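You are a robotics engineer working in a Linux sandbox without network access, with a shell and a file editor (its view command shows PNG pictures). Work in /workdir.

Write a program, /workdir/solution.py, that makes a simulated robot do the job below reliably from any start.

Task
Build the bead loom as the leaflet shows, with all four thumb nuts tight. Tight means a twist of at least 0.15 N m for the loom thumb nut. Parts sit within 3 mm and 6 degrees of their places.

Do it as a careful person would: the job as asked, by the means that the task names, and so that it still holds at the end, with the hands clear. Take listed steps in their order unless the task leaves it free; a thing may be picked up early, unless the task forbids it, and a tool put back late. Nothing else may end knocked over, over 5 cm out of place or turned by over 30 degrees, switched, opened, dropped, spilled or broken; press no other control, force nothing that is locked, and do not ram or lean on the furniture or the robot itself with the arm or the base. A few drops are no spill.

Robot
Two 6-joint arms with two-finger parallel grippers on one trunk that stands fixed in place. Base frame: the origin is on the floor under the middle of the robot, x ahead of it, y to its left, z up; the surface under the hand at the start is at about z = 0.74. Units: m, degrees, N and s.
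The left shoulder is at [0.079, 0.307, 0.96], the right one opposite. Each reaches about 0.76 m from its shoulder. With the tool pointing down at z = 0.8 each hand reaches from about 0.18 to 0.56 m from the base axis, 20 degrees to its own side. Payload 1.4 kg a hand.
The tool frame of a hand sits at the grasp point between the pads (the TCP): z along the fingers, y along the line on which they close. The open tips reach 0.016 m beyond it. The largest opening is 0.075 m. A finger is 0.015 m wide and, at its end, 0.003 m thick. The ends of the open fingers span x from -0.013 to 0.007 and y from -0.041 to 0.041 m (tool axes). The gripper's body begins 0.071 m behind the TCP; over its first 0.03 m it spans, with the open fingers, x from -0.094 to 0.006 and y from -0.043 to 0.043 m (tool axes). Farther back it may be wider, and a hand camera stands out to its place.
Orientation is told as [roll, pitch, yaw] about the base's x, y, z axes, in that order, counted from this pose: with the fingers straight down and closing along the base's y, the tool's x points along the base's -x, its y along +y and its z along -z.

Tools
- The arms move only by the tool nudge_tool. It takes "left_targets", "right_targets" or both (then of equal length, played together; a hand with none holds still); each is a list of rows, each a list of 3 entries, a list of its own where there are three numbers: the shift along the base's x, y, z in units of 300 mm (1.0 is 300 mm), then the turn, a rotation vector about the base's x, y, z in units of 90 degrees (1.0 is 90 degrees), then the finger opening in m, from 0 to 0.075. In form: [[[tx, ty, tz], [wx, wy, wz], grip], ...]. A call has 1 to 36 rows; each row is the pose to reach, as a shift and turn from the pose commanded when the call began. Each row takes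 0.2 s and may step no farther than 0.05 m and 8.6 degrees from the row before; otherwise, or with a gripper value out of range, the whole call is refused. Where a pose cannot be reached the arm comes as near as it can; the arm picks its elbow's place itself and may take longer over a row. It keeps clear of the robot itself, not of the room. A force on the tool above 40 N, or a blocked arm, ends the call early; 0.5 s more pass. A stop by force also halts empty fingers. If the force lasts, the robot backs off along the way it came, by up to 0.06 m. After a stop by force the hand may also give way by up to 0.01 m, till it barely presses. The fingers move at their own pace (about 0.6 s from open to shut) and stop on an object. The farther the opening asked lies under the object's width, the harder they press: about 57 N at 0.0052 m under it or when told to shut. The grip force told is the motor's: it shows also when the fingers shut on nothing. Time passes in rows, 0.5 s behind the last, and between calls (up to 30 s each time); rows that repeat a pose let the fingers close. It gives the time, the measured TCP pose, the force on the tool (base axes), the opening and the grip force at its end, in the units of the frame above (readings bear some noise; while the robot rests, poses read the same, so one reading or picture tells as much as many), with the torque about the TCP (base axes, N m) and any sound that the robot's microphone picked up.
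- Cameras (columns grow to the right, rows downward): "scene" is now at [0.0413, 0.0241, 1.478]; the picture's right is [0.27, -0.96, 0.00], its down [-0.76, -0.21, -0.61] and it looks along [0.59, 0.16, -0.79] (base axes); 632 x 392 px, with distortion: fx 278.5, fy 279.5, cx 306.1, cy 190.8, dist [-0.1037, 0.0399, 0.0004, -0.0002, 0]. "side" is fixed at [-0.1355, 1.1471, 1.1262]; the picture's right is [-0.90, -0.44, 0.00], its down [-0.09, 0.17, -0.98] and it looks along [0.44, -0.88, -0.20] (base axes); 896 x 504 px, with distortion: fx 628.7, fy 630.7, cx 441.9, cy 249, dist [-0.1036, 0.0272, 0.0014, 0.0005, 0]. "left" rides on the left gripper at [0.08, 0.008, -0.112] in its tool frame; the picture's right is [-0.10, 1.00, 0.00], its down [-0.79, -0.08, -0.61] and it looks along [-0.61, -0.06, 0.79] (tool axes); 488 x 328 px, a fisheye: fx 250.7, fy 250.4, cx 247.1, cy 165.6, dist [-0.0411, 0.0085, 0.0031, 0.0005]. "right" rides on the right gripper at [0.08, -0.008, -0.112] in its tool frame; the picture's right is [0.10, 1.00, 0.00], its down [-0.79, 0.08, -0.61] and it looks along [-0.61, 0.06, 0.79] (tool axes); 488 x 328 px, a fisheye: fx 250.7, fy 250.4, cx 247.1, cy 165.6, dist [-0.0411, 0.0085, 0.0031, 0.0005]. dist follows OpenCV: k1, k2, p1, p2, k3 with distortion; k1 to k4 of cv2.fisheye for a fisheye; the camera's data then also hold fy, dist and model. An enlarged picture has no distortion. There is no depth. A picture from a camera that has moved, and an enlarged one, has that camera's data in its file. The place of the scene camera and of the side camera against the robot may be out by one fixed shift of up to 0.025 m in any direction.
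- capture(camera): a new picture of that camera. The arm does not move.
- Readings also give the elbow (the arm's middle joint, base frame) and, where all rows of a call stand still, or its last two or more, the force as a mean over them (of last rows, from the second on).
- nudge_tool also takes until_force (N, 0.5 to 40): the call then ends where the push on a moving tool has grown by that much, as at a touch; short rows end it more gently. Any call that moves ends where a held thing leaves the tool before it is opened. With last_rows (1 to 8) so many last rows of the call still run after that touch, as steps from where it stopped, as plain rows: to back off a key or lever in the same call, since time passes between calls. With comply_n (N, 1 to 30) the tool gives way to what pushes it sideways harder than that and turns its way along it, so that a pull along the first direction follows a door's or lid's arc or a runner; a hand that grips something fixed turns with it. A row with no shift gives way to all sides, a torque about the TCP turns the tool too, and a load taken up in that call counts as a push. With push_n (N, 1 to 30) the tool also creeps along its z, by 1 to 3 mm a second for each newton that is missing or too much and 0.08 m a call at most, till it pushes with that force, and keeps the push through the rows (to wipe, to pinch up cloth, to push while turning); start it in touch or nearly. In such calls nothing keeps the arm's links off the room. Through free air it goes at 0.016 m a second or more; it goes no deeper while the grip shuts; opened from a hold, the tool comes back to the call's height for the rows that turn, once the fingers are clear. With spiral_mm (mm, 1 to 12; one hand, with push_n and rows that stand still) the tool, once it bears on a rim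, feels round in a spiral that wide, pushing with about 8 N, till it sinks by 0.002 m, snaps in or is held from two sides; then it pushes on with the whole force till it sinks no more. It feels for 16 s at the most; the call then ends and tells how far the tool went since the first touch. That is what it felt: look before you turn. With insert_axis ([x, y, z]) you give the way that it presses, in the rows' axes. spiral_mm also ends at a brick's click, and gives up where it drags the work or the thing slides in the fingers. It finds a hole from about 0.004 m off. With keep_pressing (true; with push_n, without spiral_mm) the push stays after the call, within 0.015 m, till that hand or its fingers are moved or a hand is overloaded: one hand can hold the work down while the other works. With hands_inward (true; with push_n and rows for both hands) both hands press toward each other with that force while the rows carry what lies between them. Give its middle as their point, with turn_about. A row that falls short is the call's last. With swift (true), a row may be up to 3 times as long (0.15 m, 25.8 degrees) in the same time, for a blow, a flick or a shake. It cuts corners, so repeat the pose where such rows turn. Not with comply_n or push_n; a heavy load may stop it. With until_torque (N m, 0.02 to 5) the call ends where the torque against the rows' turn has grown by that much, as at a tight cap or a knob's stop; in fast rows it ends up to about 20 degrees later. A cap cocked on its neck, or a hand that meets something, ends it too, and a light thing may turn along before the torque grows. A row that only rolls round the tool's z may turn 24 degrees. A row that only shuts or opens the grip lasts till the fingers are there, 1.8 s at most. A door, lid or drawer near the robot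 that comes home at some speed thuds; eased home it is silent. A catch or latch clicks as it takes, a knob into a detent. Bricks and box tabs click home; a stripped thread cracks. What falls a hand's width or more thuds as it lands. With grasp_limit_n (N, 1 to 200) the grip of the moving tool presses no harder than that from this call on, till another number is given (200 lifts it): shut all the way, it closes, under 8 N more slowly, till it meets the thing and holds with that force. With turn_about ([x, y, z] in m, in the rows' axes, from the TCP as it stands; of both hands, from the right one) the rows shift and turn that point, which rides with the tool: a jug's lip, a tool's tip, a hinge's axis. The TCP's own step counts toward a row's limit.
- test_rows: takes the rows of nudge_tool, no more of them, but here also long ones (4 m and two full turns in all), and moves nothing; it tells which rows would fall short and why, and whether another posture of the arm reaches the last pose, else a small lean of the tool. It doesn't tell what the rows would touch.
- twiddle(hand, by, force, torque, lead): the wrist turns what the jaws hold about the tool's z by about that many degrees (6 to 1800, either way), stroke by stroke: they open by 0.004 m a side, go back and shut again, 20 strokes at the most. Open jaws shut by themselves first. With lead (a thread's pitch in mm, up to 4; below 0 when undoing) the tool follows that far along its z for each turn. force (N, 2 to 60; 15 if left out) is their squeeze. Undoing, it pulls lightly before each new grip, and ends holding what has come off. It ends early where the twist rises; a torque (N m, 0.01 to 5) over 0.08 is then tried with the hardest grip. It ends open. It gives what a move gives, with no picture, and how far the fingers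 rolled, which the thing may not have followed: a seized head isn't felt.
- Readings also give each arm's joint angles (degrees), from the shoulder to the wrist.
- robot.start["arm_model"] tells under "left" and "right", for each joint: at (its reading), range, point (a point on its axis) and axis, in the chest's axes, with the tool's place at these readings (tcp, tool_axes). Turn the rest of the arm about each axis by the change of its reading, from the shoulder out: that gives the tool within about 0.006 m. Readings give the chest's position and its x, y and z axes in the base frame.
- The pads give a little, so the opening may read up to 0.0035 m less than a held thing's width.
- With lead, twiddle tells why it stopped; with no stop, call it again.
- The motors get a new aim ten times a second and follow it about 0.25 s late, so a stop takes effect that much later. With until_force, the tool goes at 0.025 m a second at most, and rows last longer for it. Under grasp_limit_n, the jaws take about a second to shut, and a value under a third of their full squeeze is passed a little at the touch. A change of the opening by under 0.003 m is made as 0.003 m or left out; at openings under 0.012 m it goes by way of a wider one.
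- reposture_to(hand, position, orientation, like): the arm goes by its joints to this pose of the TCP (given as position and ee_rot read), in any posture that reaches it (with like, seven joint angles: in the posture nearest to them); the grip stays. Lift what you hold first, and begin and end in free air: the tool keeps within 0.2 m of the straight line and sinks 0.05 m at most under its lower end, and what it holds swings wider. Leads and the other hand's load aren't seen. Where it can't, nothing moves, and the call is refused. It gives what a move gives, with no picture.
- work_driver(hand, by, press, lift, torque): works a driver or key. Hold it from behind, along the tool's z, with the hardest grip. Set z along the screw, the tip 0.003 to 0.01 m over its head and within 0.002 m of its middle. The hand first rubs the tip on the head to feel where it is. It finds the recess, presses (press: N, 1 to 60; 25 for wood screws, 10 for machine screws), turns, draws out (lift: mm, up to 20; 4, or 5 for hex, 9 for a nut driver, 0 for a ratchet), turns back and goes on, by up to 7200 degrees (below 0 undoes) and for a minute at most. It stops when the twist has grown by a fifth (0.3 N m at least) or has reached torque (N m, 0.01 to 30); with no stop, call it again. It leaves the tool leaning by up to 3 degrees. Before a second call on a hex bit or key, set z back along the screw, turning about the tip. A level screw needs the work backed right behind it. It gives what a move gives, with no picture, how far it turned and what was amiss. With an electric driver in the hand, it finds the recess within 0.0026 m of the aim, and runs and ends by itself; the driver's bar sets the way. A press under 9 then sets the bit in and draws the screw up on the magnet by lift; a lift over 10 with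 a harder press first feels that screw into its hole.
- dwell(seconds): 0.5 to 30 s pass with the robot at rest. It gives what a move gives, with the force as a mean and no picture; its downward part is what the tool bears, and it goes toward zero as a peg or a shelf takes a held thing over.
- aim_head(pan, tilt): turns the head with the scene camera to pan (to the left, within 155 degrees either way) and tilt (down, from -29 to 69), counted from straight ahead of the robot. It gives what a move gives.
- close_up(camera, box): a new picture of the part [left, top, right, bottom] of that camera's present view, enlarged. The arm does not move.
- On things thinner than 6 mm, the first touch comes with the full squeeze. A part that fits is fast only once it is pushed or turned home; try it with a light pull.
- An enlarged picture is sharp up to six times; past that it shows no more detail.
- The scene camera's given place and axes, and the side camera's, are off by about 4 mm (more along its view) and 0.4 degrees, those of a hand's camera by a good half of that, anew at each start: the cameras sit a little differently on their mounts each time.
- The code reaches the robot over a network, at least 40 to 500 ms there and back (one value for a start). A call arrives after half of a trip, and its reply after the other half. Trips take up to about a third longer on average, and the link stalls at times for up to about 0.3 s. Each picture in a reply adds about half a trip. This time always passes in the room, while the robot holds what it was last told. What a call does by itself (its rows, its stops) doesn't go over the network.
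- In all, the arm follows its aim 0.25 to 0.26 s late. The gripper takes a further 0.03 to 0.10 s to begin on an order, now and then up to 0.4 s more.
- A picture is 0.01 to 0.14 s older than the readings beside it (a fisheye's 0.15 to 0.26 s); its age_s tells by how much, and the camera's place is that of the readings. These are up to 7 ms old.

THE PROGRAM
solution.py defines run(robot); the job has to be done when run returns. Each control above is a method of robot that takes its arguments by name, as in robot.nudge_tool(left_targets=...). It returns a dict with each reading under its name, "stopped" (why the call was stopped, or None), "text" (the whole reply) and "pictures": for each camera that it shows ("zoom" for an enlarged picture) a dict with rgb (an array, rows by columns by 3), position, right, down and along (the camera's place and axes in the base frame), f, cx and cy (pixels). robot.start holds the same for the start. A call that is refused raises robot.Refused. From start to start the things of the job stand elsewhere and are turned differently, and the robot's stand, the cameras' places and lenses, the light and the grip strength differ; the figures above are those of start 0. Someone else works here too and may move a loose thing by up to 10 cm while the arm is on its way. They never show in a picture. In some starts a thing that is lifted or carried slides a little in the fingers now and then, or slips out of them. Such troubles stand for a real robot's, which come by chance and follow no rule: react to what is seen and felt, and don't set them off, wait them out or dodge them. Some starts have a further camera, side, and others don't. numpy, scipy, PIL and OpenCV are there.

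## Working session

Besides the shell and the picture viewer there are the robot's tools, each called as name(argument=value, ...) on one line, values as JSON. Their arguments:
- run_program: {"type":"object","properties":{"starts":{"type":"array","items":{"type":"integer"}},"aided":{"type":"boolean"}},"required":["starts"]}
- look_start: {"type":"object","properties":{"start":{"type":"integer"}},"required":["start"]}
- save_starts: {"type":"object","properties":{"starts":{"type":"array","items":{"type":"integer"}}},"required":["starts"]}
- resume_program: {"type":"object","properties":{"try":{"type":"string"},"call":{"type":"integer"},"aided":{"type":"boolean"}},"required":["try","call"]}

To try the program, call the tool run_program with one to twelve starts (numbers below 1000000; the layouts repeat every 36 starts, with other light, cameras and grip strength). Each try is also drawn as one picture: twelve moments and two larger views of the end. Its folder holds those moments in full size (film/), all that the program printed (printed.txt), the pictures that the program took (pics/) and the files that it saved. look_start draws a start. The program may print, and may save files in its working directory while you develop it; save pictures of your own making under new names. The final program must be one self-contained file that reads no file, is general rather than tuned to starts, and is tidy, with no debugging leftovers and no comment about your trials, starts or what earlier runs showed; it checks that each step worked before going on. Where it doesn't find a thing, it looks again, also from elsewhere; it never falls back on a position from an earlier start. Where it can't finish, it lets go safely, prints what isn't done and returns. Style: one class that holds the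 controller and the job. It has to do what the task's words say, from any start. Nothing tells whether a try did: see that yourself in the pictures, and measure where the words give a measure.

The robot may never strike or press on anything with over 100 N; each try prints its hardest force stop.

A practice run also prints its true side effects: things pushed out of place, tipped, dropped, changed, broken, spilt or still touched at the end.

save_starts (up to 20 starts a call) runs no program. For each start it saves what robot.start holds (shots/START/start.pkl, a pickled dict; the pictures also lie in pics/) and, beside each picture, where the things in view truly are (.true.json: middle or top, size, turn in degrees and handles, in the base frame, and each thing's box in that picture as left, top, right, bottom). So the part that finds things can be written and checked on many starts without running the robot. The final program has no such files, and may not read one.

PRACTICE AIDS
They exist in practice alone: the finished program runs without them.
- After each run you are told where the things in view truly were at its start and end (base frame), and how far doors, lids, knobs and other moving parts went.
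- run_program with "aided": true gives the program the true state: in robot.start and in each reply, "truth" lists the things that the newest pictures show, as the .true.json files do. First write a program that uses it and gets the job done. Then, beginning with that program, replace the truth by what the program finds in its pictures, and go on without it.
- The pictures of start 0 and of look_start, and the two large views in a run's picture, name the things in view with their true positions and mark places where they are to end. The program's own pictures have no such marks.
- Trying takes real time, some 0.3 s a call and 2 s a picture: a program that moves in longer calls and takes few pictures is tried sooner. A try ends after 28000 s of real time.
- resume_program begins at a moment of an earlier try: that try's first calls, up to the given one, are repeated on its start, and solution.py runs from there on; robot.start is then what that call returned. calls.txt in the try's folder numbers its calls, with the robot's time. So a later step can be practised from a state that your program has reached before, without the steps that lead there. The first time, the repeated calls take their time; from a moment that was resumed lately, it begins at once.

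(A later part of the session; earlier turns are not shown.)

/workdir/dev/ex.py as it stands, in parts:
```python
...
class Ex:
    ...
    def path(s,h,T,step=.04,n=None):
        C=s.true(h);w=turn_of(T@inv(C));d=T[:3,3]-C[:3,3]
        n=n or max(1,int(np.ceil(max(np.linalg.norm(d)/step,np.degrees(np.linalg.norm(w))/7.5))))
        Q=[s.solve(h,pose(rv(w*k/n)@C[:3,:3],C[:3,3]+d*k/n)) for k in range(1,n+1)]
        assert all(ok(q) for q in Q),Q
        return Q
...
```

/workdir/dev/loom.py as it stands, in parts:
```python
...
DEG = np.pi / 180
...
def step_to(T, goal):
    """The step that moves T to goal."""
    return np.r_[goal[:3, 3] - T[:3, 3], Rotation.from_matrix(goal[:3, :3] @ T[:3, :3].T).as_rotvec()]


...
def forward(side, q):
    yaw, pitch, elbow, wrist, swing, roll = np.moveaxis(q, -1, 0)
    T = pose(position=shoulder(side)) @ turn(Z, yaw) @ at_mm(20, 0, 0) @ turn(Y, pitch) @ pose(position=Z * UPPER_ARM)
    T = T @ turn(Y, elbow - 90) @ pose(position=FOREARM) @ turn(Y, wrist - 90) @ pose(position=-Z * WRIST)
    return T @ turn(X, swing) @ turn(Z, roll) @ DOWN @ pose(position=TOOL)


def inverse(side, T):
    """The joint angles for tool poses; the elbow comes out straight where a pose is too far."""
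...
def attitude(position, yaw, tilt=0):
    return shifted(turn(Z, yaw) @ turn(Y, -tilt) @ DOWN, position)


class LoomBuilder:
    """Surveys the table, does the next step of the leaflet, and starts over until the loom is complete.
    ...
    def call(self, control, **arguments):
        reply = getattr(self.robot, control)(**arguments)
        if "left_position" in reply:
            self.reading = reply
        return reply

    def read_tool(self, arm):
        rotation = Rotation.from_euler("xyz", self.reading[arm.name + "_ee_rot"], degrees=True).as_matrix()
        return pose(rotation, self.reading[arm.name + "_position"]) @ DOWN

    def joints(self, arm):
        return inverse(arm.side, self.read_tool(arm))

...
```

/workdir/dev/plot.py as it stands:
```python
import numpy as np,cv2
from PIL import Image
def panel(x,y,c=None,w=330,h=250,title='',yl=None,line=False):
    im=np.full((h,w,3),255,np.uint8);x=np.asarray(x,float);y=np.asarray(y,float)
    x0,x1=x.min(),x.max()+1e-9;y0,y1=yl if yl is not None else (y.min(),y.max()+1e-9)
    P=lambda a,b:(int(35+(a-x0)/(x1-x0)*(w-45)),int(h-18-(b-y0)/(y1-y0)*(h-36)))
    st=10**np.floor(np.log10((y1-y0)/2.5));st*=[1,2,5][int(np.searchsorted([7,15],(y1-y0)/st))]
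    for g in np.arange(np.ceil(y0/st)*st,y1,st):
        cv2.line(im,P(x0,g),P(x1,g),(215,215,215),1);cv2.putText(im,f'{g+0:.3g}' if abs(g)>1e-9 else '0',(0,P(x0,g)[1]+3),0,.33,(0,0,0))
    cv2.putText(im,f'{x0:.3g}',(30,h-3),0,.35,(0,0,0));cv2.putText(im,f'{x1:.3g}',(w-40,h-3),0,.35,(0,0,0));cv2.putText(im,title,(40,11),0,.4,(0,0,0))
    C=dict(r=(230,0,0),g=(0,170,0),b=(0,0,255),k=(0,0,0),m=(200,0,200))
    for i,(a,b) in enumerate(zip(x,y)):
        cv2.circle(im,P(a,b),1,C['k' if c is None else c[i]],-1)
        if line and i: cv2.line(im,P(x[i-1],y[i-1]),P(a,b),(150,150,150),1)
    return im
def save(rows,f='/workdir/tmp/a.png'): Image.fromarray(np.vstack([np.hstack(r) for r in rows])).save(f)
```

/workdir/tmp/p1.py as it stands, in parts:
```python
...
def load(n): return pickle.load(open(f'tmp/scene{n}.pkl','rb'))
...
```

View /workdir/tmp/a.png

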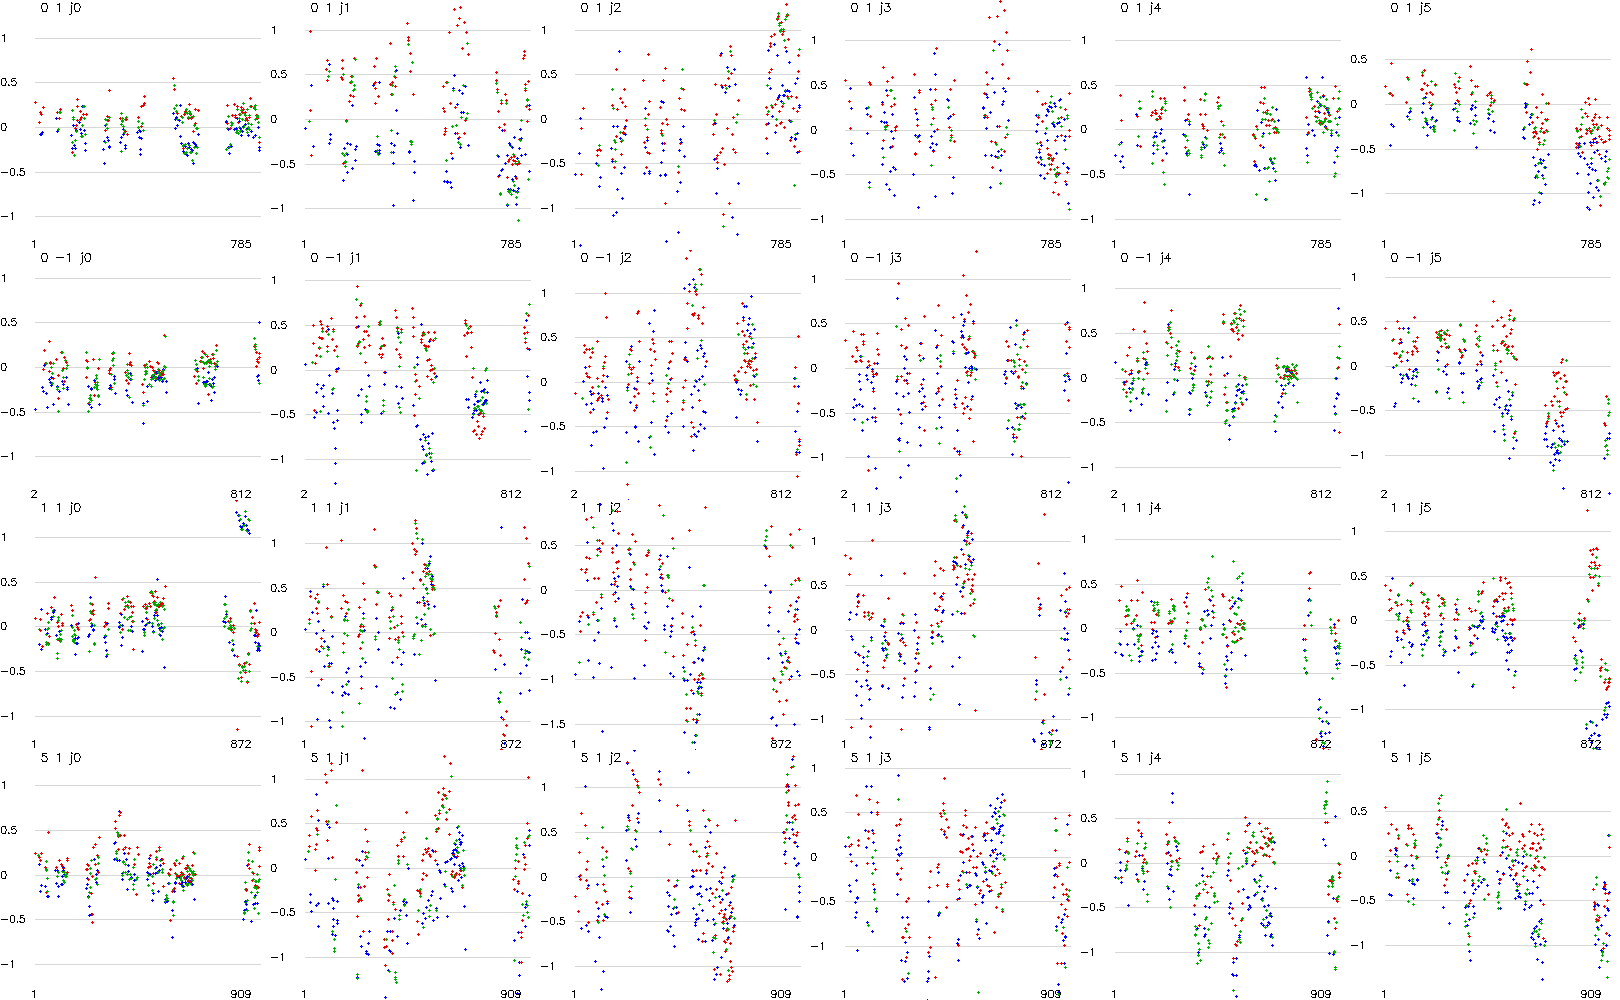

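```bash
cd /workdir && cat > tmp/e1.py <<'E'

import pickle
def run(robot):
    b=LoomBuilder(robot);L=[];rng=np.random.default_rng(0)
    cmd={a.name:b.read_tool(a) for a in b.arms}
    def go(tag,rowsets,**o):
        t={}
        for a,rows in zip(b.arms,rowsets):
            P=forward(a.side,np.array(rows));st=[step_to(cmd[a.name],T) for T in P];cmd[a.name]=P[-1]
            t[a.name+'_targets']=[[(s[:3]/.3).tolist(),(s[3:]/DEG/90).tolist(),.075] for s in st]
        r=b.call('nudge_tool',**t,**o)
        L.append((tag,[np.array(x) for x in rowsets],[b.joints(a) for a in b.arms],[b.reading[a.name+'_joint angles'] for a in b.arms],r['t'],r['stopped']))
    aim=[b.joints(a) for a in b.arms]
    for pi,(x,tilt) in enumerate(((.44,10),(.52,28))):
        home=[inverse(a.side,attitude([x,a.side*.14,.9],-a.side*15,tilt)) for a in b.arms]
        go('move',[np.linspace(p,h,14)[1:] for p,h in zip(aim,home)]);aim=home
        for s in np.r_[np.arange(0,1.6,.1),np.arange(1.6,-1.6,-.1),np.arange(-1.6,1.2,.1)]:
            go(('tri',pi),[[h+s] for h in home])
        for amp,n in ((0,1),(1.,6),(1.,10),(.7,8)):
            for i in range(10):
                off=rng.uniform(-1.5,1.5,6)
                go(('dither',pi,amp,n),[[h+off+amp*(1-k/n)*(-1)**k for k in range(n+1)] for h in home])
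        for i in range(14):
            off=rng.uniform(-1.5,1.5,6)
            go('pre',[[h+off-1.5] for h in home]);go(('oneway',pi),[[h+off-1,h+off-.5,h+off] for h in home])
        aim=[h+off for h in home]
    pickle.dump(L,open('exp.pkl','wb'))
E
cat dev/loom.py tmp/e1.py > solution.py
```

```text
(no output)
```

run_program(starts=[0,5])

```text
start 0: the program crashed; ended at 193 s after 126 calls; force stops 0; side effects: none; picture: runs/021_start0/film.png
truly, at the start (base frame, m): loom base middle [0.513, -0.018, 0.788], turned -90.0 degrees; side rail middle [0.463, 0.194, 0.772], turned 0.0 degrees; warp roller middle [0.528, 0.252, 0.764], turned -90.0 degrees; spring comb middle [0.301, 0.24, 0.76], turned -178.0 degrees; side rail middle [0.476, -0.229, 0.772], turned -175.0 degrees; warp roller middle [0.627, -0.315, 0.761], turned -50.0 degrees; spring comb middle [0.377, -0.288, 0.77], turned -90.0 degrees; bearing block middle [0.541, 0.413, 0.746], turned 92.0 degrees; bearing block middle [0.587, 0.343, 0.756], turned -162.0 degrees; bearing block middle [0.47, -0.364, 0.756], turned -90.0 degrees; bearing block middle [0.526, -0.364, 0.756], turned -90.0 degrees; thread spool middle [0.365, -0.146, 0.766], turned -11.0 degrees; seed bead dish middle [0.288, 0.098, 0.75], turned -58.0 degrees; loom thumb nut middle [0.345, 0.352, 0.757], turned -59.0 degrees; loom thumb nut middle [0.358, 0.262, 0.757], turned 79.0 degrees; loom thumb nut middle [0.353, -0.358, 0.757], turned 0.0 degrees
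truly, at the end (base frame, m): loom base middle [0.513, -0.018, 0.788], turned -90.0 degrees; side rail middle [0.463, 0.194, 0.772], turned 0.0 degrees; warp roller middle [0.528, 0.252, 0.764], turned -90.0 degrees; spring comb middle [0.301, 0.24, 0.76], turned -178.0 degrees; side rail middle [0.476, -0.229, 0.772], turned -175.0 degrees; warp roller middle [0.627, -0.315, 0.761], turned -50.0 degrees; spring comb middle [0.377, -0.288, 0.77], turned -90.0 degrees; bearing block middle [0.541, 0.413, 0.746], turned 92.0 degrees; bearing block middle [0.587, 0.343, 0.756], turned -162.0 degrees; bearing block middle [0.47, -0.364, 0.756], turned -90.0 degrees; bearing block middle [0.526, -0.364, 0.756], turned -90.0 degrees; thread spool middle [0.365, -0.146, 0.766], turned -11.0 degrees; seed bead dish middle [0.288, 0.098, 0.75], turned -58.0 degrees; loom thumb nut middle [0.345, 0.352, 0.757], turned -59.0 degrees; loom thumb nut middle [0.358, 0.262, 0.757], turned 79.0 degrees; loom thumb nut middle [0.353, -0.358, 0.757], turned 0.0 degrees
Traceback (most recent call last):
  File "solution.py", line 1899, in run
    go('pre',[[h+off-1.5] for h in home]);go(('oneway',pi),[[h+off-1,h+off-.5,h+off] for h in home])
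    ~~^^^^^^^^^^^^^^^^^^^^^^^^^^^^^^^^^^^
  File "solution.py", line 1885, in go
    r=b.call('nudge_tool',**t,**o)
  File "solution.py", line 1382, in call
    reply = getattr(self.robot, control)(**arguments)
Refused: row 1 steps farther than a row can; nothing moved

start 5: the program crashed; ended at 188 s after 126 calls; force stops 0; side effects: none; picture: runs/021_start5/film.png
truly, at the start (base frame, m): loom base middle [0.661, 0.074, 0.787], turned 92.0 degrees; side rail middle [0.563, 0.294, 0.772], turned 0.0 degrees; warp roller middle [0.717, 0.424, 0.763], turned -90.0 degrees; spring comb middle [0.477, 0.352, 0.77], turned -90.0 degrees; side rail middle [0.563, -0.13, 0.772], turned 0.0 degrees; warp roller middle [0.689, -0.176, 0.763], turned -83.0 degrees; spring comb middle [0.477, -0.188, 0.77], turned -90.0 degrees; bearing block middle [0.652, 0.506, 0.746], turned -173.0 degrees; bearing block middle [0.572, 0.514, 0.746], turned -31.0 degrees; bearing block middle [0.566, -0.255, 0.756], turned -145.0 degrees; bearing block middle [0.701, -0.248, 0.756], turned 72.0 degrees; thread spool middle [0.461, -0.026, 0.766], turned 122.0 degrees; seed bead dish middle [0.461, 0.202, 0.76], turned -90.0 degrees; loom thumb nut middle [0.481, 0.504, 0.747], turned 58.0 degrees; loom thumb nut middle [0.381, 0.306, 0.747], turned -94.0 degrees; loom thumb nut middle [0.453, -0.258, 0.757], turned 0.0 degrees
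truly, at the end (base frame, m): loom base middle [0.661, 0.074, 0.787], turned 92.0 degrees; side rail middle [0.563, 0.294, 0.772], turned 0.0 degrees; warp roller middle [0.717, 0.424, 0.763], turned -90.0 degrees; spring comb middle [0.477, 0.352, 0.77], turned -90.0 degrees; side rail middle [0.563, -0.13, 0.772], turned 0.0 degrees; warp roller middle [0.689, -0.176, 0.763], turned -83.0 degrees; spring comb middle [0.477, -0.188, 0.77], turned -90.0 degrees; bearing block middle [0.652, 0.506, 0.746], turned -173.0 degrees; bearing block middle [0.572, 0.514, 0.746], turned -31.0 degrees; bearing block middle [0.566, -0.255, 0.756], turned -145.0 degrees; bearing block middle [0.701, -0.248, 0.756], turned 72.0 degrees; thread spool middle [0.461, -0.026, 0.766], turned 122.0 degrees; seed bead dish middle [0.461, 0.202, 0.76], turned -90.0 degrees; loom thumb nut middle [0.481, 0.504, 0.747], turned 58.0 degrees; loom thumb nut middle [0.381, 0.306, 0.747], turned -94.0 degrees; loom thumb nut middle [0.453, -0.258, 0.757], turned 0.0 degrees
Traceback (most recent call last):
  File "solution.py", line 1899, in run
    go('pre',[[h+off-1.5] for h in home]);go(('oneway',pi),[[h+off-1,h+off-.5,h+off] for h in home])
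    ~~^^^^^^^^^^^^^^^^^^^^^^^^^^^^^^^^^^^
  File "solution.py", line 1885, in go
    r=b.call('nudge_tool',**t,**o)
  File "solution.py", line 1382, in call
    reply = getattr(self.robot, control)(**arguments)
Refused: row 1 steps farther than a row can; nothing moved
```

```bash
cd /workdir && cat > tmp/m2.py <<'E'
import sys;sys.path.insert(0,'dev')
from plot import *
import pickle
np.set_printoptions(precision=2,suppress=True,linewidth=200)
R=[]
for n in (0,5):
    L=pickle.load(open(f'runs/021_start{n}/exp.pkl','rb'))
    for pi in (0,1):
        l=[e for e in L if e[0]==('tri',pi)];s=0
        a=np.array([e[1][s][-1] for e in l]);q=np.array([e[2][s] for e in l])
        R.append([panel(a[:,j]-a[0,j],a[:,j]-q[:,j],['r']*17+['b']*32+['g']*30,w=270,yl=(-1,1),line=True,title=f'{n} p{pi} j{j}') for j in range(6)])
        for tag in [('dither',pi,0,1),('dither',pi,1.,6),('dither',pi,1.,10),('dither',pi,.7,8),('oneway',pi)]:
            l=[e for e in L if e[0]==tag]
            d=np.array([[e[1][s][-1]-e[2][s] for e in l] for s in (0,1)])
            print(n,tag,'mean',d.mean(1)[0],d.mean(1)[1],'sd',np.sqrt(d.var(1).mean(0)))
save(R)
E
python3 tmp/m2.py
```

```text
Traceback (most recent call last):
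  File "/workdir/tmp/m2.py", line 7, in <module>
    L=pickle.load(open(f'runs/021_start{n}/exp.pkl','rb'))
                  ~~~~^^^^^^^^^^^^^^^^^^^^^^^^^^^^^^^^^^^
FileNotFoundError: [Errno 2] No such file or directory: 'runs/021_start0/exp.pkl'
```

View /workdir/tmp/a.png

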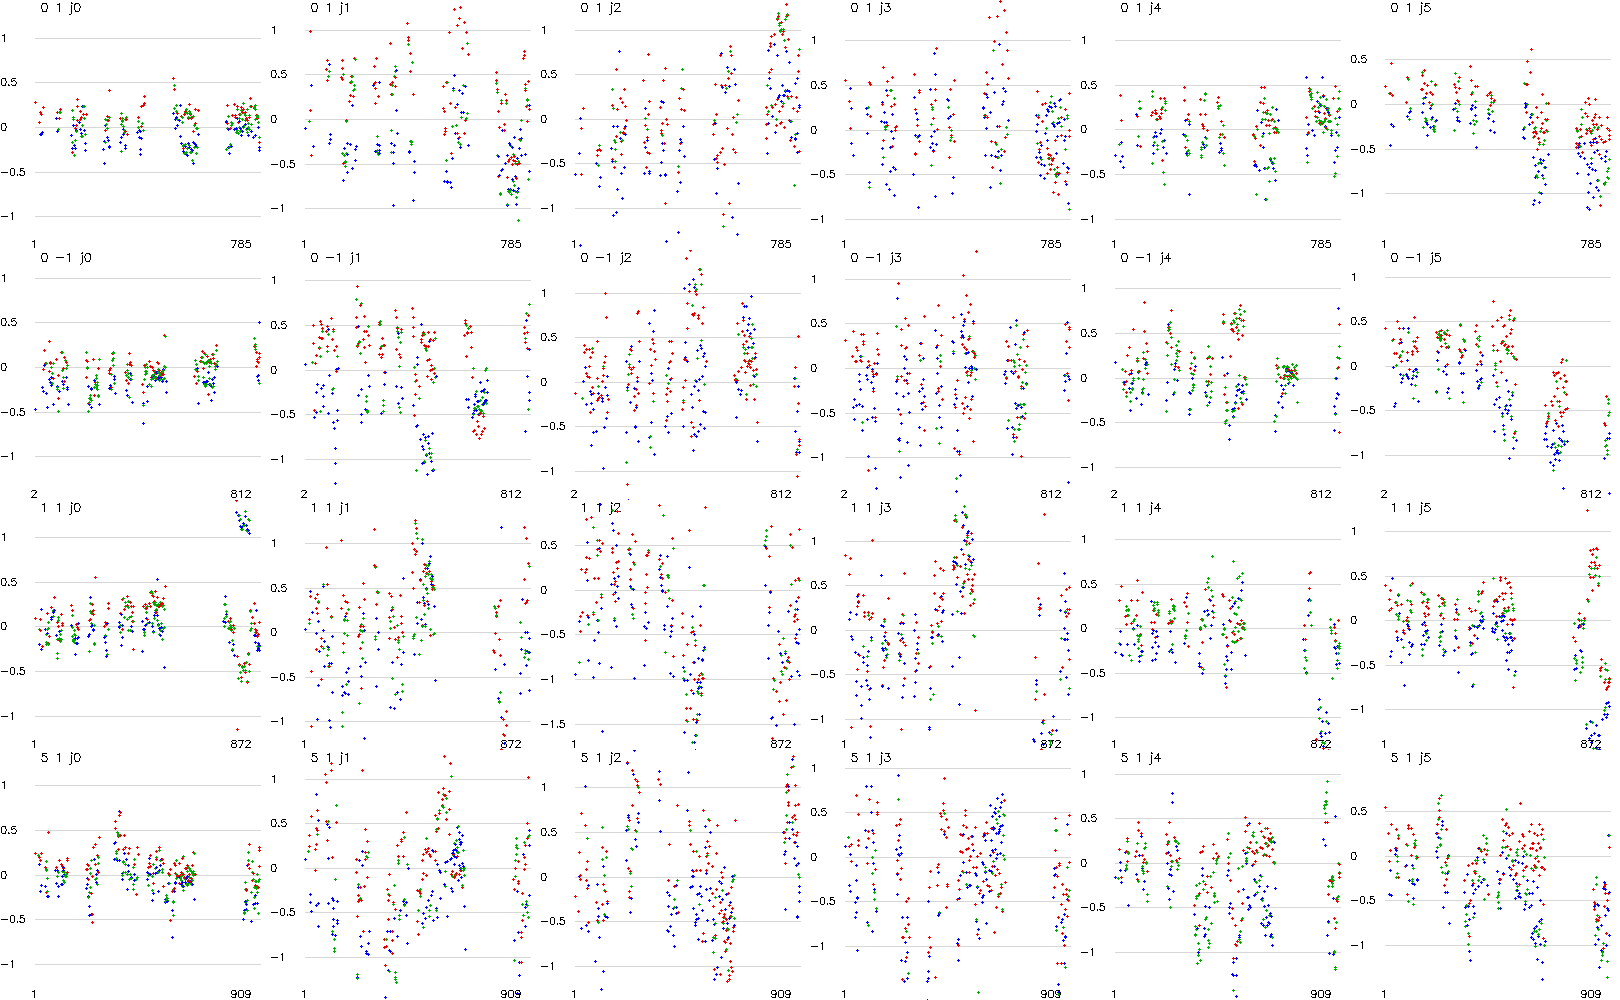

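```bash
cd /workdir && python3 - <<'E'
s=open('tmp/e1.py').read()
s=s.replace("        for a,rows in zip(b.arms,rowsets):\n","        for a,rows in zip(b.arms,rowsets):\n            if tag=='pre' or tag[0]=='dither': rows=[(inverse(a.side,cmd[a.name])+rows[0])/2]+list(rows)\n")
s=s.replace("rng.uniform(-1.5,1.5,6)","rng.uniform(-1.2,1.2,6)").replace("    pickle.dump(L","        pickle.dump(L")
open('tmp/e1.py','w').write(s)
E
cat dev/loom.py tmp/e1.py > solution.py; sed -i 's/021_start/022_start/; s/for n in (0,5)/for n in (0,)/' tmp/m2.py
```

```text
(no output)
```

run_program(starts=[0])

```text
start 0: the program ran to its end; ended at 460 s after 290 calls; force stops 0; side effects: none; picture: runs/022_start0/film.png
truly, at the start (base frame, m): loom base middle [0.513, -0.018, 0.788], turned -90.0 degrees; side rail middle [0.463, 0.194, 0.772], turned 0.0 degrees; warp roller middle [0.528, 0.252, 0.764], turned -90.0 degrees; spring comb middle [0.301, 0.24, 0.76], turned -178.0 degrees; side rail middle [0.476, -0.229, 0.772], turned -175.0 degrees; warp roller middle [0.627, -0.315, 0.761], turned -50.0 degrees; spring comb middle [0.377, -0.288, 0.77], turned -90.0 degrees; bearing block middle [0.541, 0.413, 0.746], turned 92.0 degrees; bearing block middle [0.587, 0.343, 0.756], turned -162.0 degrees; bearing block middle [0.47, -0.364, 0.756], turned -90.0 degrees; bearing block middle [0.526, -0.364, 0.756], turned -90.0 degrees; thread spool middle [0.365, -0.146, 0.766], turned -11.0 degrees; seed bead dish middle [0.288, 0.098, 0.75], turned -58.0 degrees; loom thumb nut middle [0.345, 0.352, 0.757], turned -59.0 degrees; loom thumb nut middle [0.358, 0.262, 0.757], turned 79.0 degrees; loom thumb nut middle [0.353, -0.358, 0.757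], turned 0.0 degrees
truly, at the end (base frame, m): loom base middle [0.513, -0.018, 0.788], turned -90.0 degrees; side rail middle [0.463, 0.194, 0.772], turned 0.0 degrees; warp roller middle [0.528, 0.252, 0.764], turned -90.0 degrees; spring comb middle [0.301, 0.24, 0.76], turned -178.0 degrees; side rail middle [0.476, -0.229, 0.772], turned -175.0 degrees; warp roller middle [0.627, -0.315, 0.761], turned -50.0 degrees; spring comb middle [0.377, -0.288, 0.77], turned -90.0 degrees; bearing block middle [0.541, 0.413, 0.746], turned 92.0 degrees; bearing block middle [0.587, 0.343, 0.756], turned -162.0 degrees; bearing block middle [0.47, -0.364, 0.756], turned -90.0 degrees; bearing block middle [0.526, -0.364, 0.756], turned -90.0 degrees; thread spool middle [0.365, -0.146, 0.766], turned -11.0 degrees; seed bead dish middle [0.288, 0.098, 0.75], turned -58.0 degrees; loom thumb nut middle [0.345, 0.352, 0.757], turned -59.0 degrees; loom thumb nut middle [0.358, 0.262, 0.757], turned 79.0 degrees; loom thumb nut middle [0.353, -0.358, 0.757], turned 0.0 degrees
```

```bash
cd /workdir && python3 tmp/m2.py
```

```text
0 ('dither', 0, 0, 1) mean [ 0.03 -0.08 -0.05 -0.03 -0.07 -0.07] [-0.06 -0.15  0.19 -0.11 -0.02  0.01] sd [0.16 0.42 0.24 0.28 0.2  0.17]
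0 ('dither', 0, 1.0, 6) mean [ 0.13 -0.04 -0.09  0.14 -0.03 -0.07] [-0.01 -0.12  0.07 -0.02  0.06  0.02] sd [0.08 0.08 0.09 0.09 0.05 0.06]
0 ('dither', 0, 1.0, 10) mean [ 0.08  0.05 -0.2   0.09 -0.03 -0.07] [-0.02 -0.11  0.04  0.    0.01  0.03] sd [0.05 0.07 0.21 0.19 0.06 0.08]
0 ('dither', 0, 0.7, 8) mean [ 0.07  0.09 -0.13  0.03 -0.03 -0.03] [-0.01 -0.13  0.11 -0.14  0.03  0.03] sd [0.07 0.08 0.15 0.12 0.08 0.06]
0 ('oneway', 0) mean [ 0.26  0.52 -0.03  0.41  0.16  0.19] [0.18 0.38 0.08 0.2  0.23 0.31] sd [0.08 0.12 0.21 0.18 0.12 0.12]
0 ('dither', 1, 0, 1) mean [ 0.12 -0.02 -0.11  0.03 -0.24 -0.16] [-0.08 -0.09 -0.03 -0.09  0.1   0.05] sd [0.14 0.47 0.36 0.38 0.24 0.18]
0 ('dither', 1, 1.0, 6) mean [ 0.16  0.07 -0.22  0.11 -0.12 -0.07] [-0.03 -0.06  0.05 -0.04  0.09  0.05] sd [0.1  0.1  0.15 0.15 0.1  0.06]
0 ('dither', 1, 1.0, 10) mean [ 0.11  0.09 -0.26  0.16 -0.08 -0.12] [-0.01 -0.04  0.05 -0.06  0.08  0.06] sd [0.08 0.09 0.12 0.09 0.09 0.08]
0 ('dither', 1, 0.7, 8) mean [ 0.12  0.11 -0.35  0.21 -0.11 -0.14] [-0.1  -0.11  0.09 -0.05  0.13  0.05] sd [0.09 0.07 0.17 0.14 0.06 0.07]
0 ('oneway', 1) mean [ 0.34  0.62 -0.2   0.49  0.1   0.09] [0.09 0.38 0.2  0.16 0.49 0.32] sd [0.1  0.15 0.24 0.21 0.15 0.1 ]
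```

View /workdir/tmp/a.png

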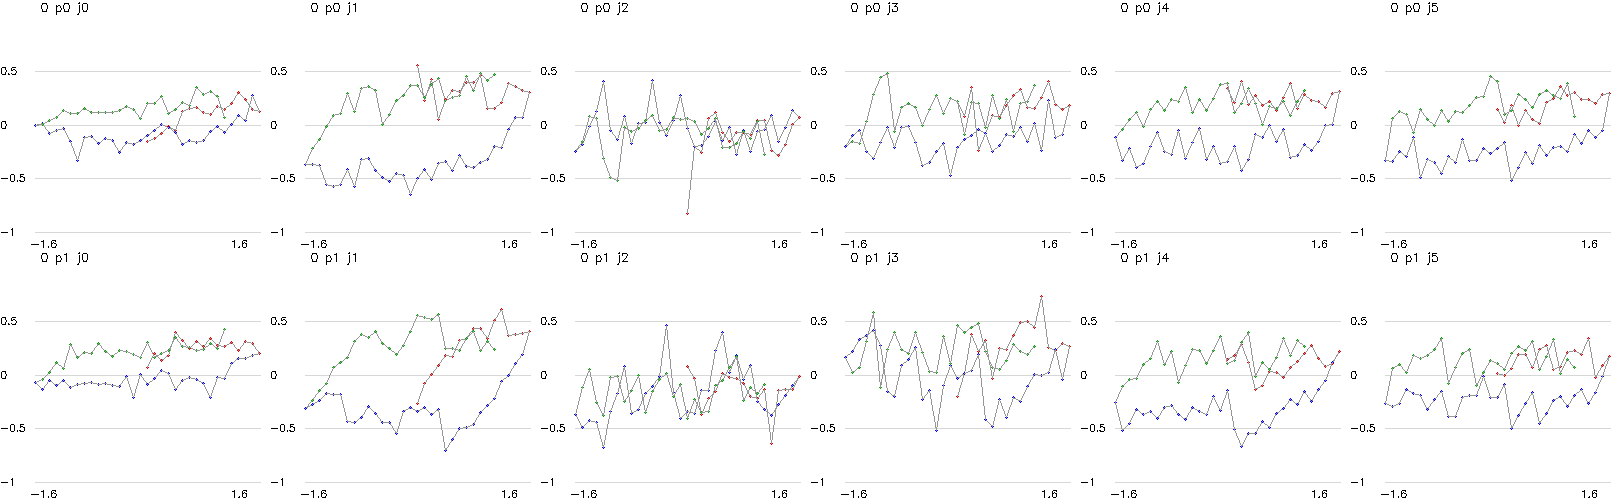

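```bash
cd /workdir && f(){ awk -F'[][]' -v a=$2 -v b=$3 '$2>=a && $2<=b' runs/020_start$1/log.txt | grep -v ' stop ' | sed 's/"[a-z]* joints allow[^"]*",//; s/the commanded pose.*//; s/.the [a-z]* tool went since the first touch//; s/stopped in row 2//; s/  */ /g' | cut -c1-220; echo; }; f 3 296 358; f 5 355 412; f 5 452 530
```

```text
[296] world s0.58 n170 [-0.8 0.5 -1.5 0.2 -0.3 -0.2]
[296] near s0.65 n86 [ 0. -0. -0.1 0. -0.2 -0. ]
[301] settle 5 [ 0.2 -0.5 0.1 -0.2 -0.2 0.1]
[302] feel -0.3 [-0.2 0.9 -0.3 0.1 0. -0.2] [0.4, 0.3, 0.6]
[302] settle 0 [-0.2 0.9 -0.3 0.1 0. -0.2]
[303] shut [0.017]
[306] held s0.55 n81 [-1.2 -0.1 -0.5 0. 0.2 0.3]
[306] world s0.49 n191 [-0.2 1.2 -0.1 -0.2 0.2 -0.1]
[308] held s0.55 n81 [-1.2 -0.1 -0.5 0. 0.4 0.2]
[308] world s0.48 n193 [ 0.3 0.6 0.2 0.1 -0.1 0.1]
[311] settle 3 [-0. 0.1 -0. 0.1 -0.2 -0.2]
[313] feel 28.4 [-3.5 2.9 28.5 0.4 0.7 0.3] [-1.1, 0.5, 0.0]
[314] spiral [ : [-0.0008, -0.0008, -0.0003]']
[315] feel 26.6 [ 1.5 0.9 26.6 0.1 -0.3 0.1] [0.8, -0.2, 0.3]
[316] held s0.57 n81 [-1.1 -0.1 -0.6 0. 0. 0.1]
[316] world s0.48 n207 [-0.4 -1.7 -0.1 0. 0.1 -0.3]
[319] held s0.55 n80 [-1.2 -0.1 -0.5 0. 0.3 0.2]
[319] world s0.49 n198 [ 0.2 1.8 0.1 0.2 -0.1 0.3]
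[324] settle 5 [-0.3 -0.1 0.2 0.1 0.1 -0.1]
[327] feel 27.0 [-2.5 0.9 27. 0.5 0.7 -0.1] [-0.3, -0.3, 1.3]
[328] spiral [ : [-0.0008, -0.0005, -0.0004]']
[329] feel 26.4 [ 1.5 0.1 26.4 -0.1 -0.3 0. ] [0.3, -0.8, 0.6]
[330] held s0.57 n80 [-1.1 -0.1 -0.6 0.1 -0.3 0.1]
[330] world s0.48 n206 [ 0.3 -1. -0.1 -0.1 0.1 -0.1]
[333] held s0.56 n81 [-1. -0.1 -0.6 0.1 -0.2 0.1]
[333] world s0.50 n196 [-0.1 0.8 0.2 -0. -0.1 0.1]
[338] settle 5 [-1.5 -0.6 -2. -0. 0.3 -0. ]
[340] feel 27.3 [-3.2 0.5 27.2 0.2 0.5 0.1] [0.7, 0.3, 0.4]
[341] spiral [ : [-0.0005, -0.0007, -0.0005]']
[342] feel 26.3 [ 1.4 0.1 26.3 -0.2 -0.6 0.2] [-0.5, 0.8, 0.2]
[343] held s0.58 n80 [-1. -0.1 -0.6 0.1 -0.4 0.1]
[343] world s0.48 n206 [-0.2 -1.7 -0.1 -0. 0. -0.2]
[346] held s0.56 n80 [-1. -0.1 -0.6 0.1 -0.4 0.1]
[346] world s0.47 n194 [ 0.6 1.5 0.1 0.1 -0. 0.2]
[350] settle 4 [-0.1 -0.4 0. -0. -0.1 0. ]
[352] feel 27.0 [-0.9 1.6 27. 0.3 0.3 0.4] [-2.3, 0.8, 0.7]
[353] spiral [ : [-0.0008, -0.0006, 0.0]']
[354] feel 27.2 [ 0.9 1.5 27.2 0.2 -0.3 0. ] [-1.7, 1.1, 1.5]
[355] held s0.58 n80 [-1. -0.1 -0.6 0.1 -0.6 0.1]
[355] world s0.47 n202 [-1. -1.7 -0.1 -0.1 -0.1 -0.2]
[356] SETBACK RuntimeError('the block does not go into its place')

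[357] settle 3 [ 0.3 -0.3 0.5 -0.1 -0. 0.2]
[358] feel -0.4 [-0. -1.4 -0.4 0.1 -0.2 -0.1] [0.4, 0.9, -0.1]
[358] settle 0 [-0. -1.4 -0.4 0.1 -0.2 -0.1]
[359] shut [0.017]
[362] held s0.40 n52 [-1. 0. 0.1 -0. 0.4 0. ]
[362] world s0.45 n236 [-1.2 -2.3 1.2 -0.8 -0.5 0.1]
[364] held s0.39 n52 [-1. -0. 0.1 0. 0.4 0. ]
[364] world s0.45 n225 [ 1. 1.2 -0.3 -0.2 -0. 0.2]
[369] settle 5 [-0.7 -1.2 0.1 -0. 0. -0.1]
[371] feel 29.3 [ 1.9 -2.8 29.2 -2.1 0.3 -0.1] [-0.4, -0.7, 1.0]
[372] spiral [ : [-0.0014, 0.0004, 0.0]']
[373] feel 31.8 [-0.7 -2. 31.8 -1.6 0.4 -0.4] [-0.6, -0.7, -0.2]
[374] held s0.39 n50 [-1.3 0.1 -0. -0.1 0.9 -0. ]
[374] world s0.40 n214 [-0.6 -1.2 0.7 0.1 0.2 -0.1]
[377] held s0.37 n51 [-1.1 0. 0.1 -0.1 0.5 -0.1]
[377] world s0.44 n226 [-0.5 -1. -0.5 -0.3 -0.2 -0. ]
[382] settle 5 [ 0.2 -0.9 1.2 -0.4 -0.1 -0.4]
[384] feel 29.1 [-0. -3.3 29. -1.2 -0.1 -0. ] [-0.3, 0.4, 1.4]
[385] spiral [ : [0.003, -0.0032, -0.0175]', ' (left hand): it sank and bears again, or is held from two sides; 
[386] feel 12.6 [-0.7 -1.3 12.6 -1. 0.2 -0.3] [-1.1, 0.0, 0.2]
[387] held s0.33 n52 [-1.1 0. -0.1 -0.1 0.7 -0.1]
[387] world s0.40 n183 [ 0.8 -0.6 0.3 -0.1 0.2 0.4]
[390] held s0.40 n51 [-1. 0.1 0.1 -0.1 0.5 -0. ]
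[390] world s0.43 n224 [-0.4 0.3 -0.1 0.2 0.1 -0.3]
[391] settle 1 [-0.2 0.2 0.2 0.1 -0. -0. ]
[393] feel 28.9 [ 1.2 -4.4 28.9 -1.6 -0.4 -0.1] [0.0, 0.2, 0.8]
[394] spiral [ : [-0.0014, -0.0023, -0.0171]', ' (left hand): it sank and bears again, or is held from two sides; 
[395] feel 12.6 [ 1. -1. 12.6 -0.9 0.2 -0.1] [-0.7, 0.0, 0.2]
[396] held s0.34 n52 [-1.1 0.1 -0.1 -0.1 0.7 -0. ]
[396] world s0.39 n204 [ 1.3 -0. -0.1 -0.1 -0.2 0.3]
[399] held s0.40 n51 [-1. 0.1 0.1 -0.1 0.5 -0. ]
[399] world s0.42 n229 [-0.8 -0.2 0.1 0.2 0.2 -0.4]
[404] settle 5 [ 0.1 0.4 -0.3 -0.1 0. 0.2]
[406] feel 28.6 [ 2.1 -2.8 28.7 -1.7 -0.2 0. ] [-0.1, 0.2, 1.3]
[407] spiral [ : [-0.0025, -0.0032, -0.0182]', ' (left hand): it sank and bears again, or is held from two sides; 
[408] feel 12.4 [-0.1 -0.3 12.4 -0.7 0.2 -0.1] [-0.4, 0.6, 0.2]
[409] held s0.29 n52 [-1. -0. -0.1 -0.1 0.6 -0.1]
[409] world s0.40 n192 [ 1.4 -0.3 -0. -0.3 0. 0.5]
[410] SETBACK RuntimeError('the block does not go into its place')

[454] SURVEY t 867 16 base [470. 61.6 748.6] [-0.7 -0.3 90.5] gone [] new []
[454] CARRY block [665.3 503. 740. ] -> 1 left cost 3.1 tilt 40 grasp [-5.2 0. -5.7] q [ 20. 75. 43. 25. -9. -10.] [-10. 24. 118. 30. -39. -75.]
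[456] world s0.46 n195 [ 0.4 -1.1 2.3 0.2 0.5 -0.2]
[456] near s0.47 n92 [ 0.5 -0.1 -0.3 0.4 -0.1 -1. ]
[458] settle 2 [ 0.1 1. -0.3 -0.2 0. 0.1]
[459] feel -1.1 [-0.6 -0.7 -1. 0.1 0.2 0.2] [-0.4, -0.3, -0.3]
[459] settle 0 [-0.6 -0.7 -1. 0.1 0.2 0.2]
[460] shut [0.017]
[463] held s0.40 n81 [-0.5 0.1 1. 0. 0.6 -0. ]
[463] world s0.42 n201 [-1.2 -0.2 -1.5 0. -0.1 -0.2]
[465] held s0.44 n81 [-0.6 0.1 1. -0. 0.4 -0. ]
[465] world s0.43 n199 [ 0.1 1.8 -0.1 -0. -0.1 0.3]
[468] settle 3 [-0.3 0.1 0.1 -0.1 0.1 0. ]
[470] feel 27.1 [-1.4 -4. 27. -1.1 0.3 0.3] [0.7, 1.0, 1.1]
[471] spiral [ : [-0.0028, 0.0003, -0.0007]']
[472] feel 25.8 [-0.8 -1.8 25.8 -2.3 0.1 0.2] [0.1, 0.2, 1.5]
[473] held s0.42 n82 [-0.5 0.1 1.1 -0. 0.5 -0. ]
[473] world s0.41 n177 [-0.4 -1.1 -0.1 0.3 -0.1 0. ]
[476] held s0.46 n81 [-0.5 0. 1. -0. 0.5 -0. ]
[476] world s0.43 n192 [-0.4 -0.4 0.6 -0.2 0.3 -0.3]
[481] settle 5 [-0.9 0.1 -0.8 -0.1 0.1 -0. ]
[483] feel 26.4 [-2.6 -2. 26.3 -1.3 0.6 0.1] [0.0, 0.1, 0.3]
[484] spiral [ : [-0.0006, -0.0026, -0.0005]']
[485] feel 25.7 [-0.7 -3. 25.7 -1.3 0.1 0.1] [-0.3, -0.7, 0.4]
[486] held s0.41 n81 [-0.6 0. 1. -0.1 0.6 -0. ]
[486] world s0.42 n180 [ 0.1 -1.1 -0.7 0.2 -0.5 0.1]
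[489] held s0.46 n81 [-0.5 0. 0.9 -0.1 0.5 -0.1]
[489] world s0.43 n195 [ 0.4 0.3 0.2 -0.1 0.3 0. ]
[494] settle 5 [ 1.1 -0.5 0.4 0.1 0.1 0.3]
[496] feel 27.0 [-0.1 -1.6 27. -0.6 0.1 0.1] [-0.2, 1.4, 0.3]
[497] spiral [ : [-0.002, -0.0005, -0.0007]']
[498] feel 26.0 [ 0.3 -2.1 26. -1.6 -0.1 0.2] [0.4, -0.1, -0.1]
[499] held s0.42 n81 [-0.5 0. 1. -0.1 0.6 -0.1]
[499] world s0.42 n187 [ 0.1 0.6 -0.5 0.1 -0.5 0.2]
[502] held s0.47 n81 [-0.5 0. 0.9 -0.1 0.5 -0.1]
[502] world s0.43 n196 [-0.1 -0.7 0.6 -0.1 0.4 -0.1]
[507] settle 5 [-3.3 -1. -1.9 0. 0.5 -0.3]
[509] feel 27.0 [-3.2 -2.5 26.7 -1.2 0.5 0.2] [-0.8, 0.6, 0.3]
[510] spiral [ : [-0.001, -0.0024, -0.0006]']
[511] feel 26.0 [-1.3 -1.3 26. -1.7 0. 0. ] [0.4, 0.3, -0.3]
[512] held s0.41 n81 [-0.6 0. 1.1 -0.1 0.6 -0.1]
[512] world s0.42 n183 [ 0.3 -0. -0.7 0.1 -0.3 0.1]
[513] SETBACK RuntimeError('the block does not go into its place')
[516] feel 3.8 [0.4 0.1 3.8 0.1 0.3 0.1] [1.8, 1.4, -0.4]
[525] SURVEY t 1037 16 base [470.5 60.5 748.6] [-0.7 -0.3 90.5] gone [] new []
[525] CARRY block [665.3 503. 740. ] -> 1 left cost 3.6 tilt 35 grasp [-27.7 0. 18.7] q [ 21. 69. 52. 26. -8. -11.] [ -7. 23. 118. 35. -34. -80.]
[527] world s0.50 n185 [ 4.2 -1.1 -1.3 0.4 -0.1 -0. ]
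[527] near s0.52 n72 [-0.1 -0.3 0.1 0. -0.2 -0.6]
```

```bash
cd /workdir && cat tmp/crop.py; python3 tmp/crop.py tmp/a.png 1 - 2 runs/020_start3/v0308.jpg runs/020_start3/v0316.jpg runs/020_start5/v0387.jpg runs/020_start5/v0473.jpg; python3 -c "
from PIL import Image;print(Image.open('/workdir/runs/020_start3/v0308.jpg').size)"
```

```text
import sys;from PIL import Image
# crop.py out scale x0,y0,x1,y1 cols files...
out,k,box,cols=sys.argv[1],float(sys.argv[2]),sys.argv[3],int(sys.argv[4])
ims=[Image.open(f).convert('RGB') for f in sys.argv[5:]]
if box!='-': ims=[i.crop(tuple(map(int,box.split(',')))) for i in ims]
ims=[i.resize((int(i.width*k),int(i.height*k)),Image.LANCZOS) for i in ims]
w,h=max(i.width for i in ims),max(i.height for i in ims)
M=Image.new('RGB',(w*cols,h*((len(ims)+cols-1)//cols)))
for j,i in enumerate(ims): M.paste(i,(j%cols*w,j//cols*h))
M.save(out)
(488, 488)
```

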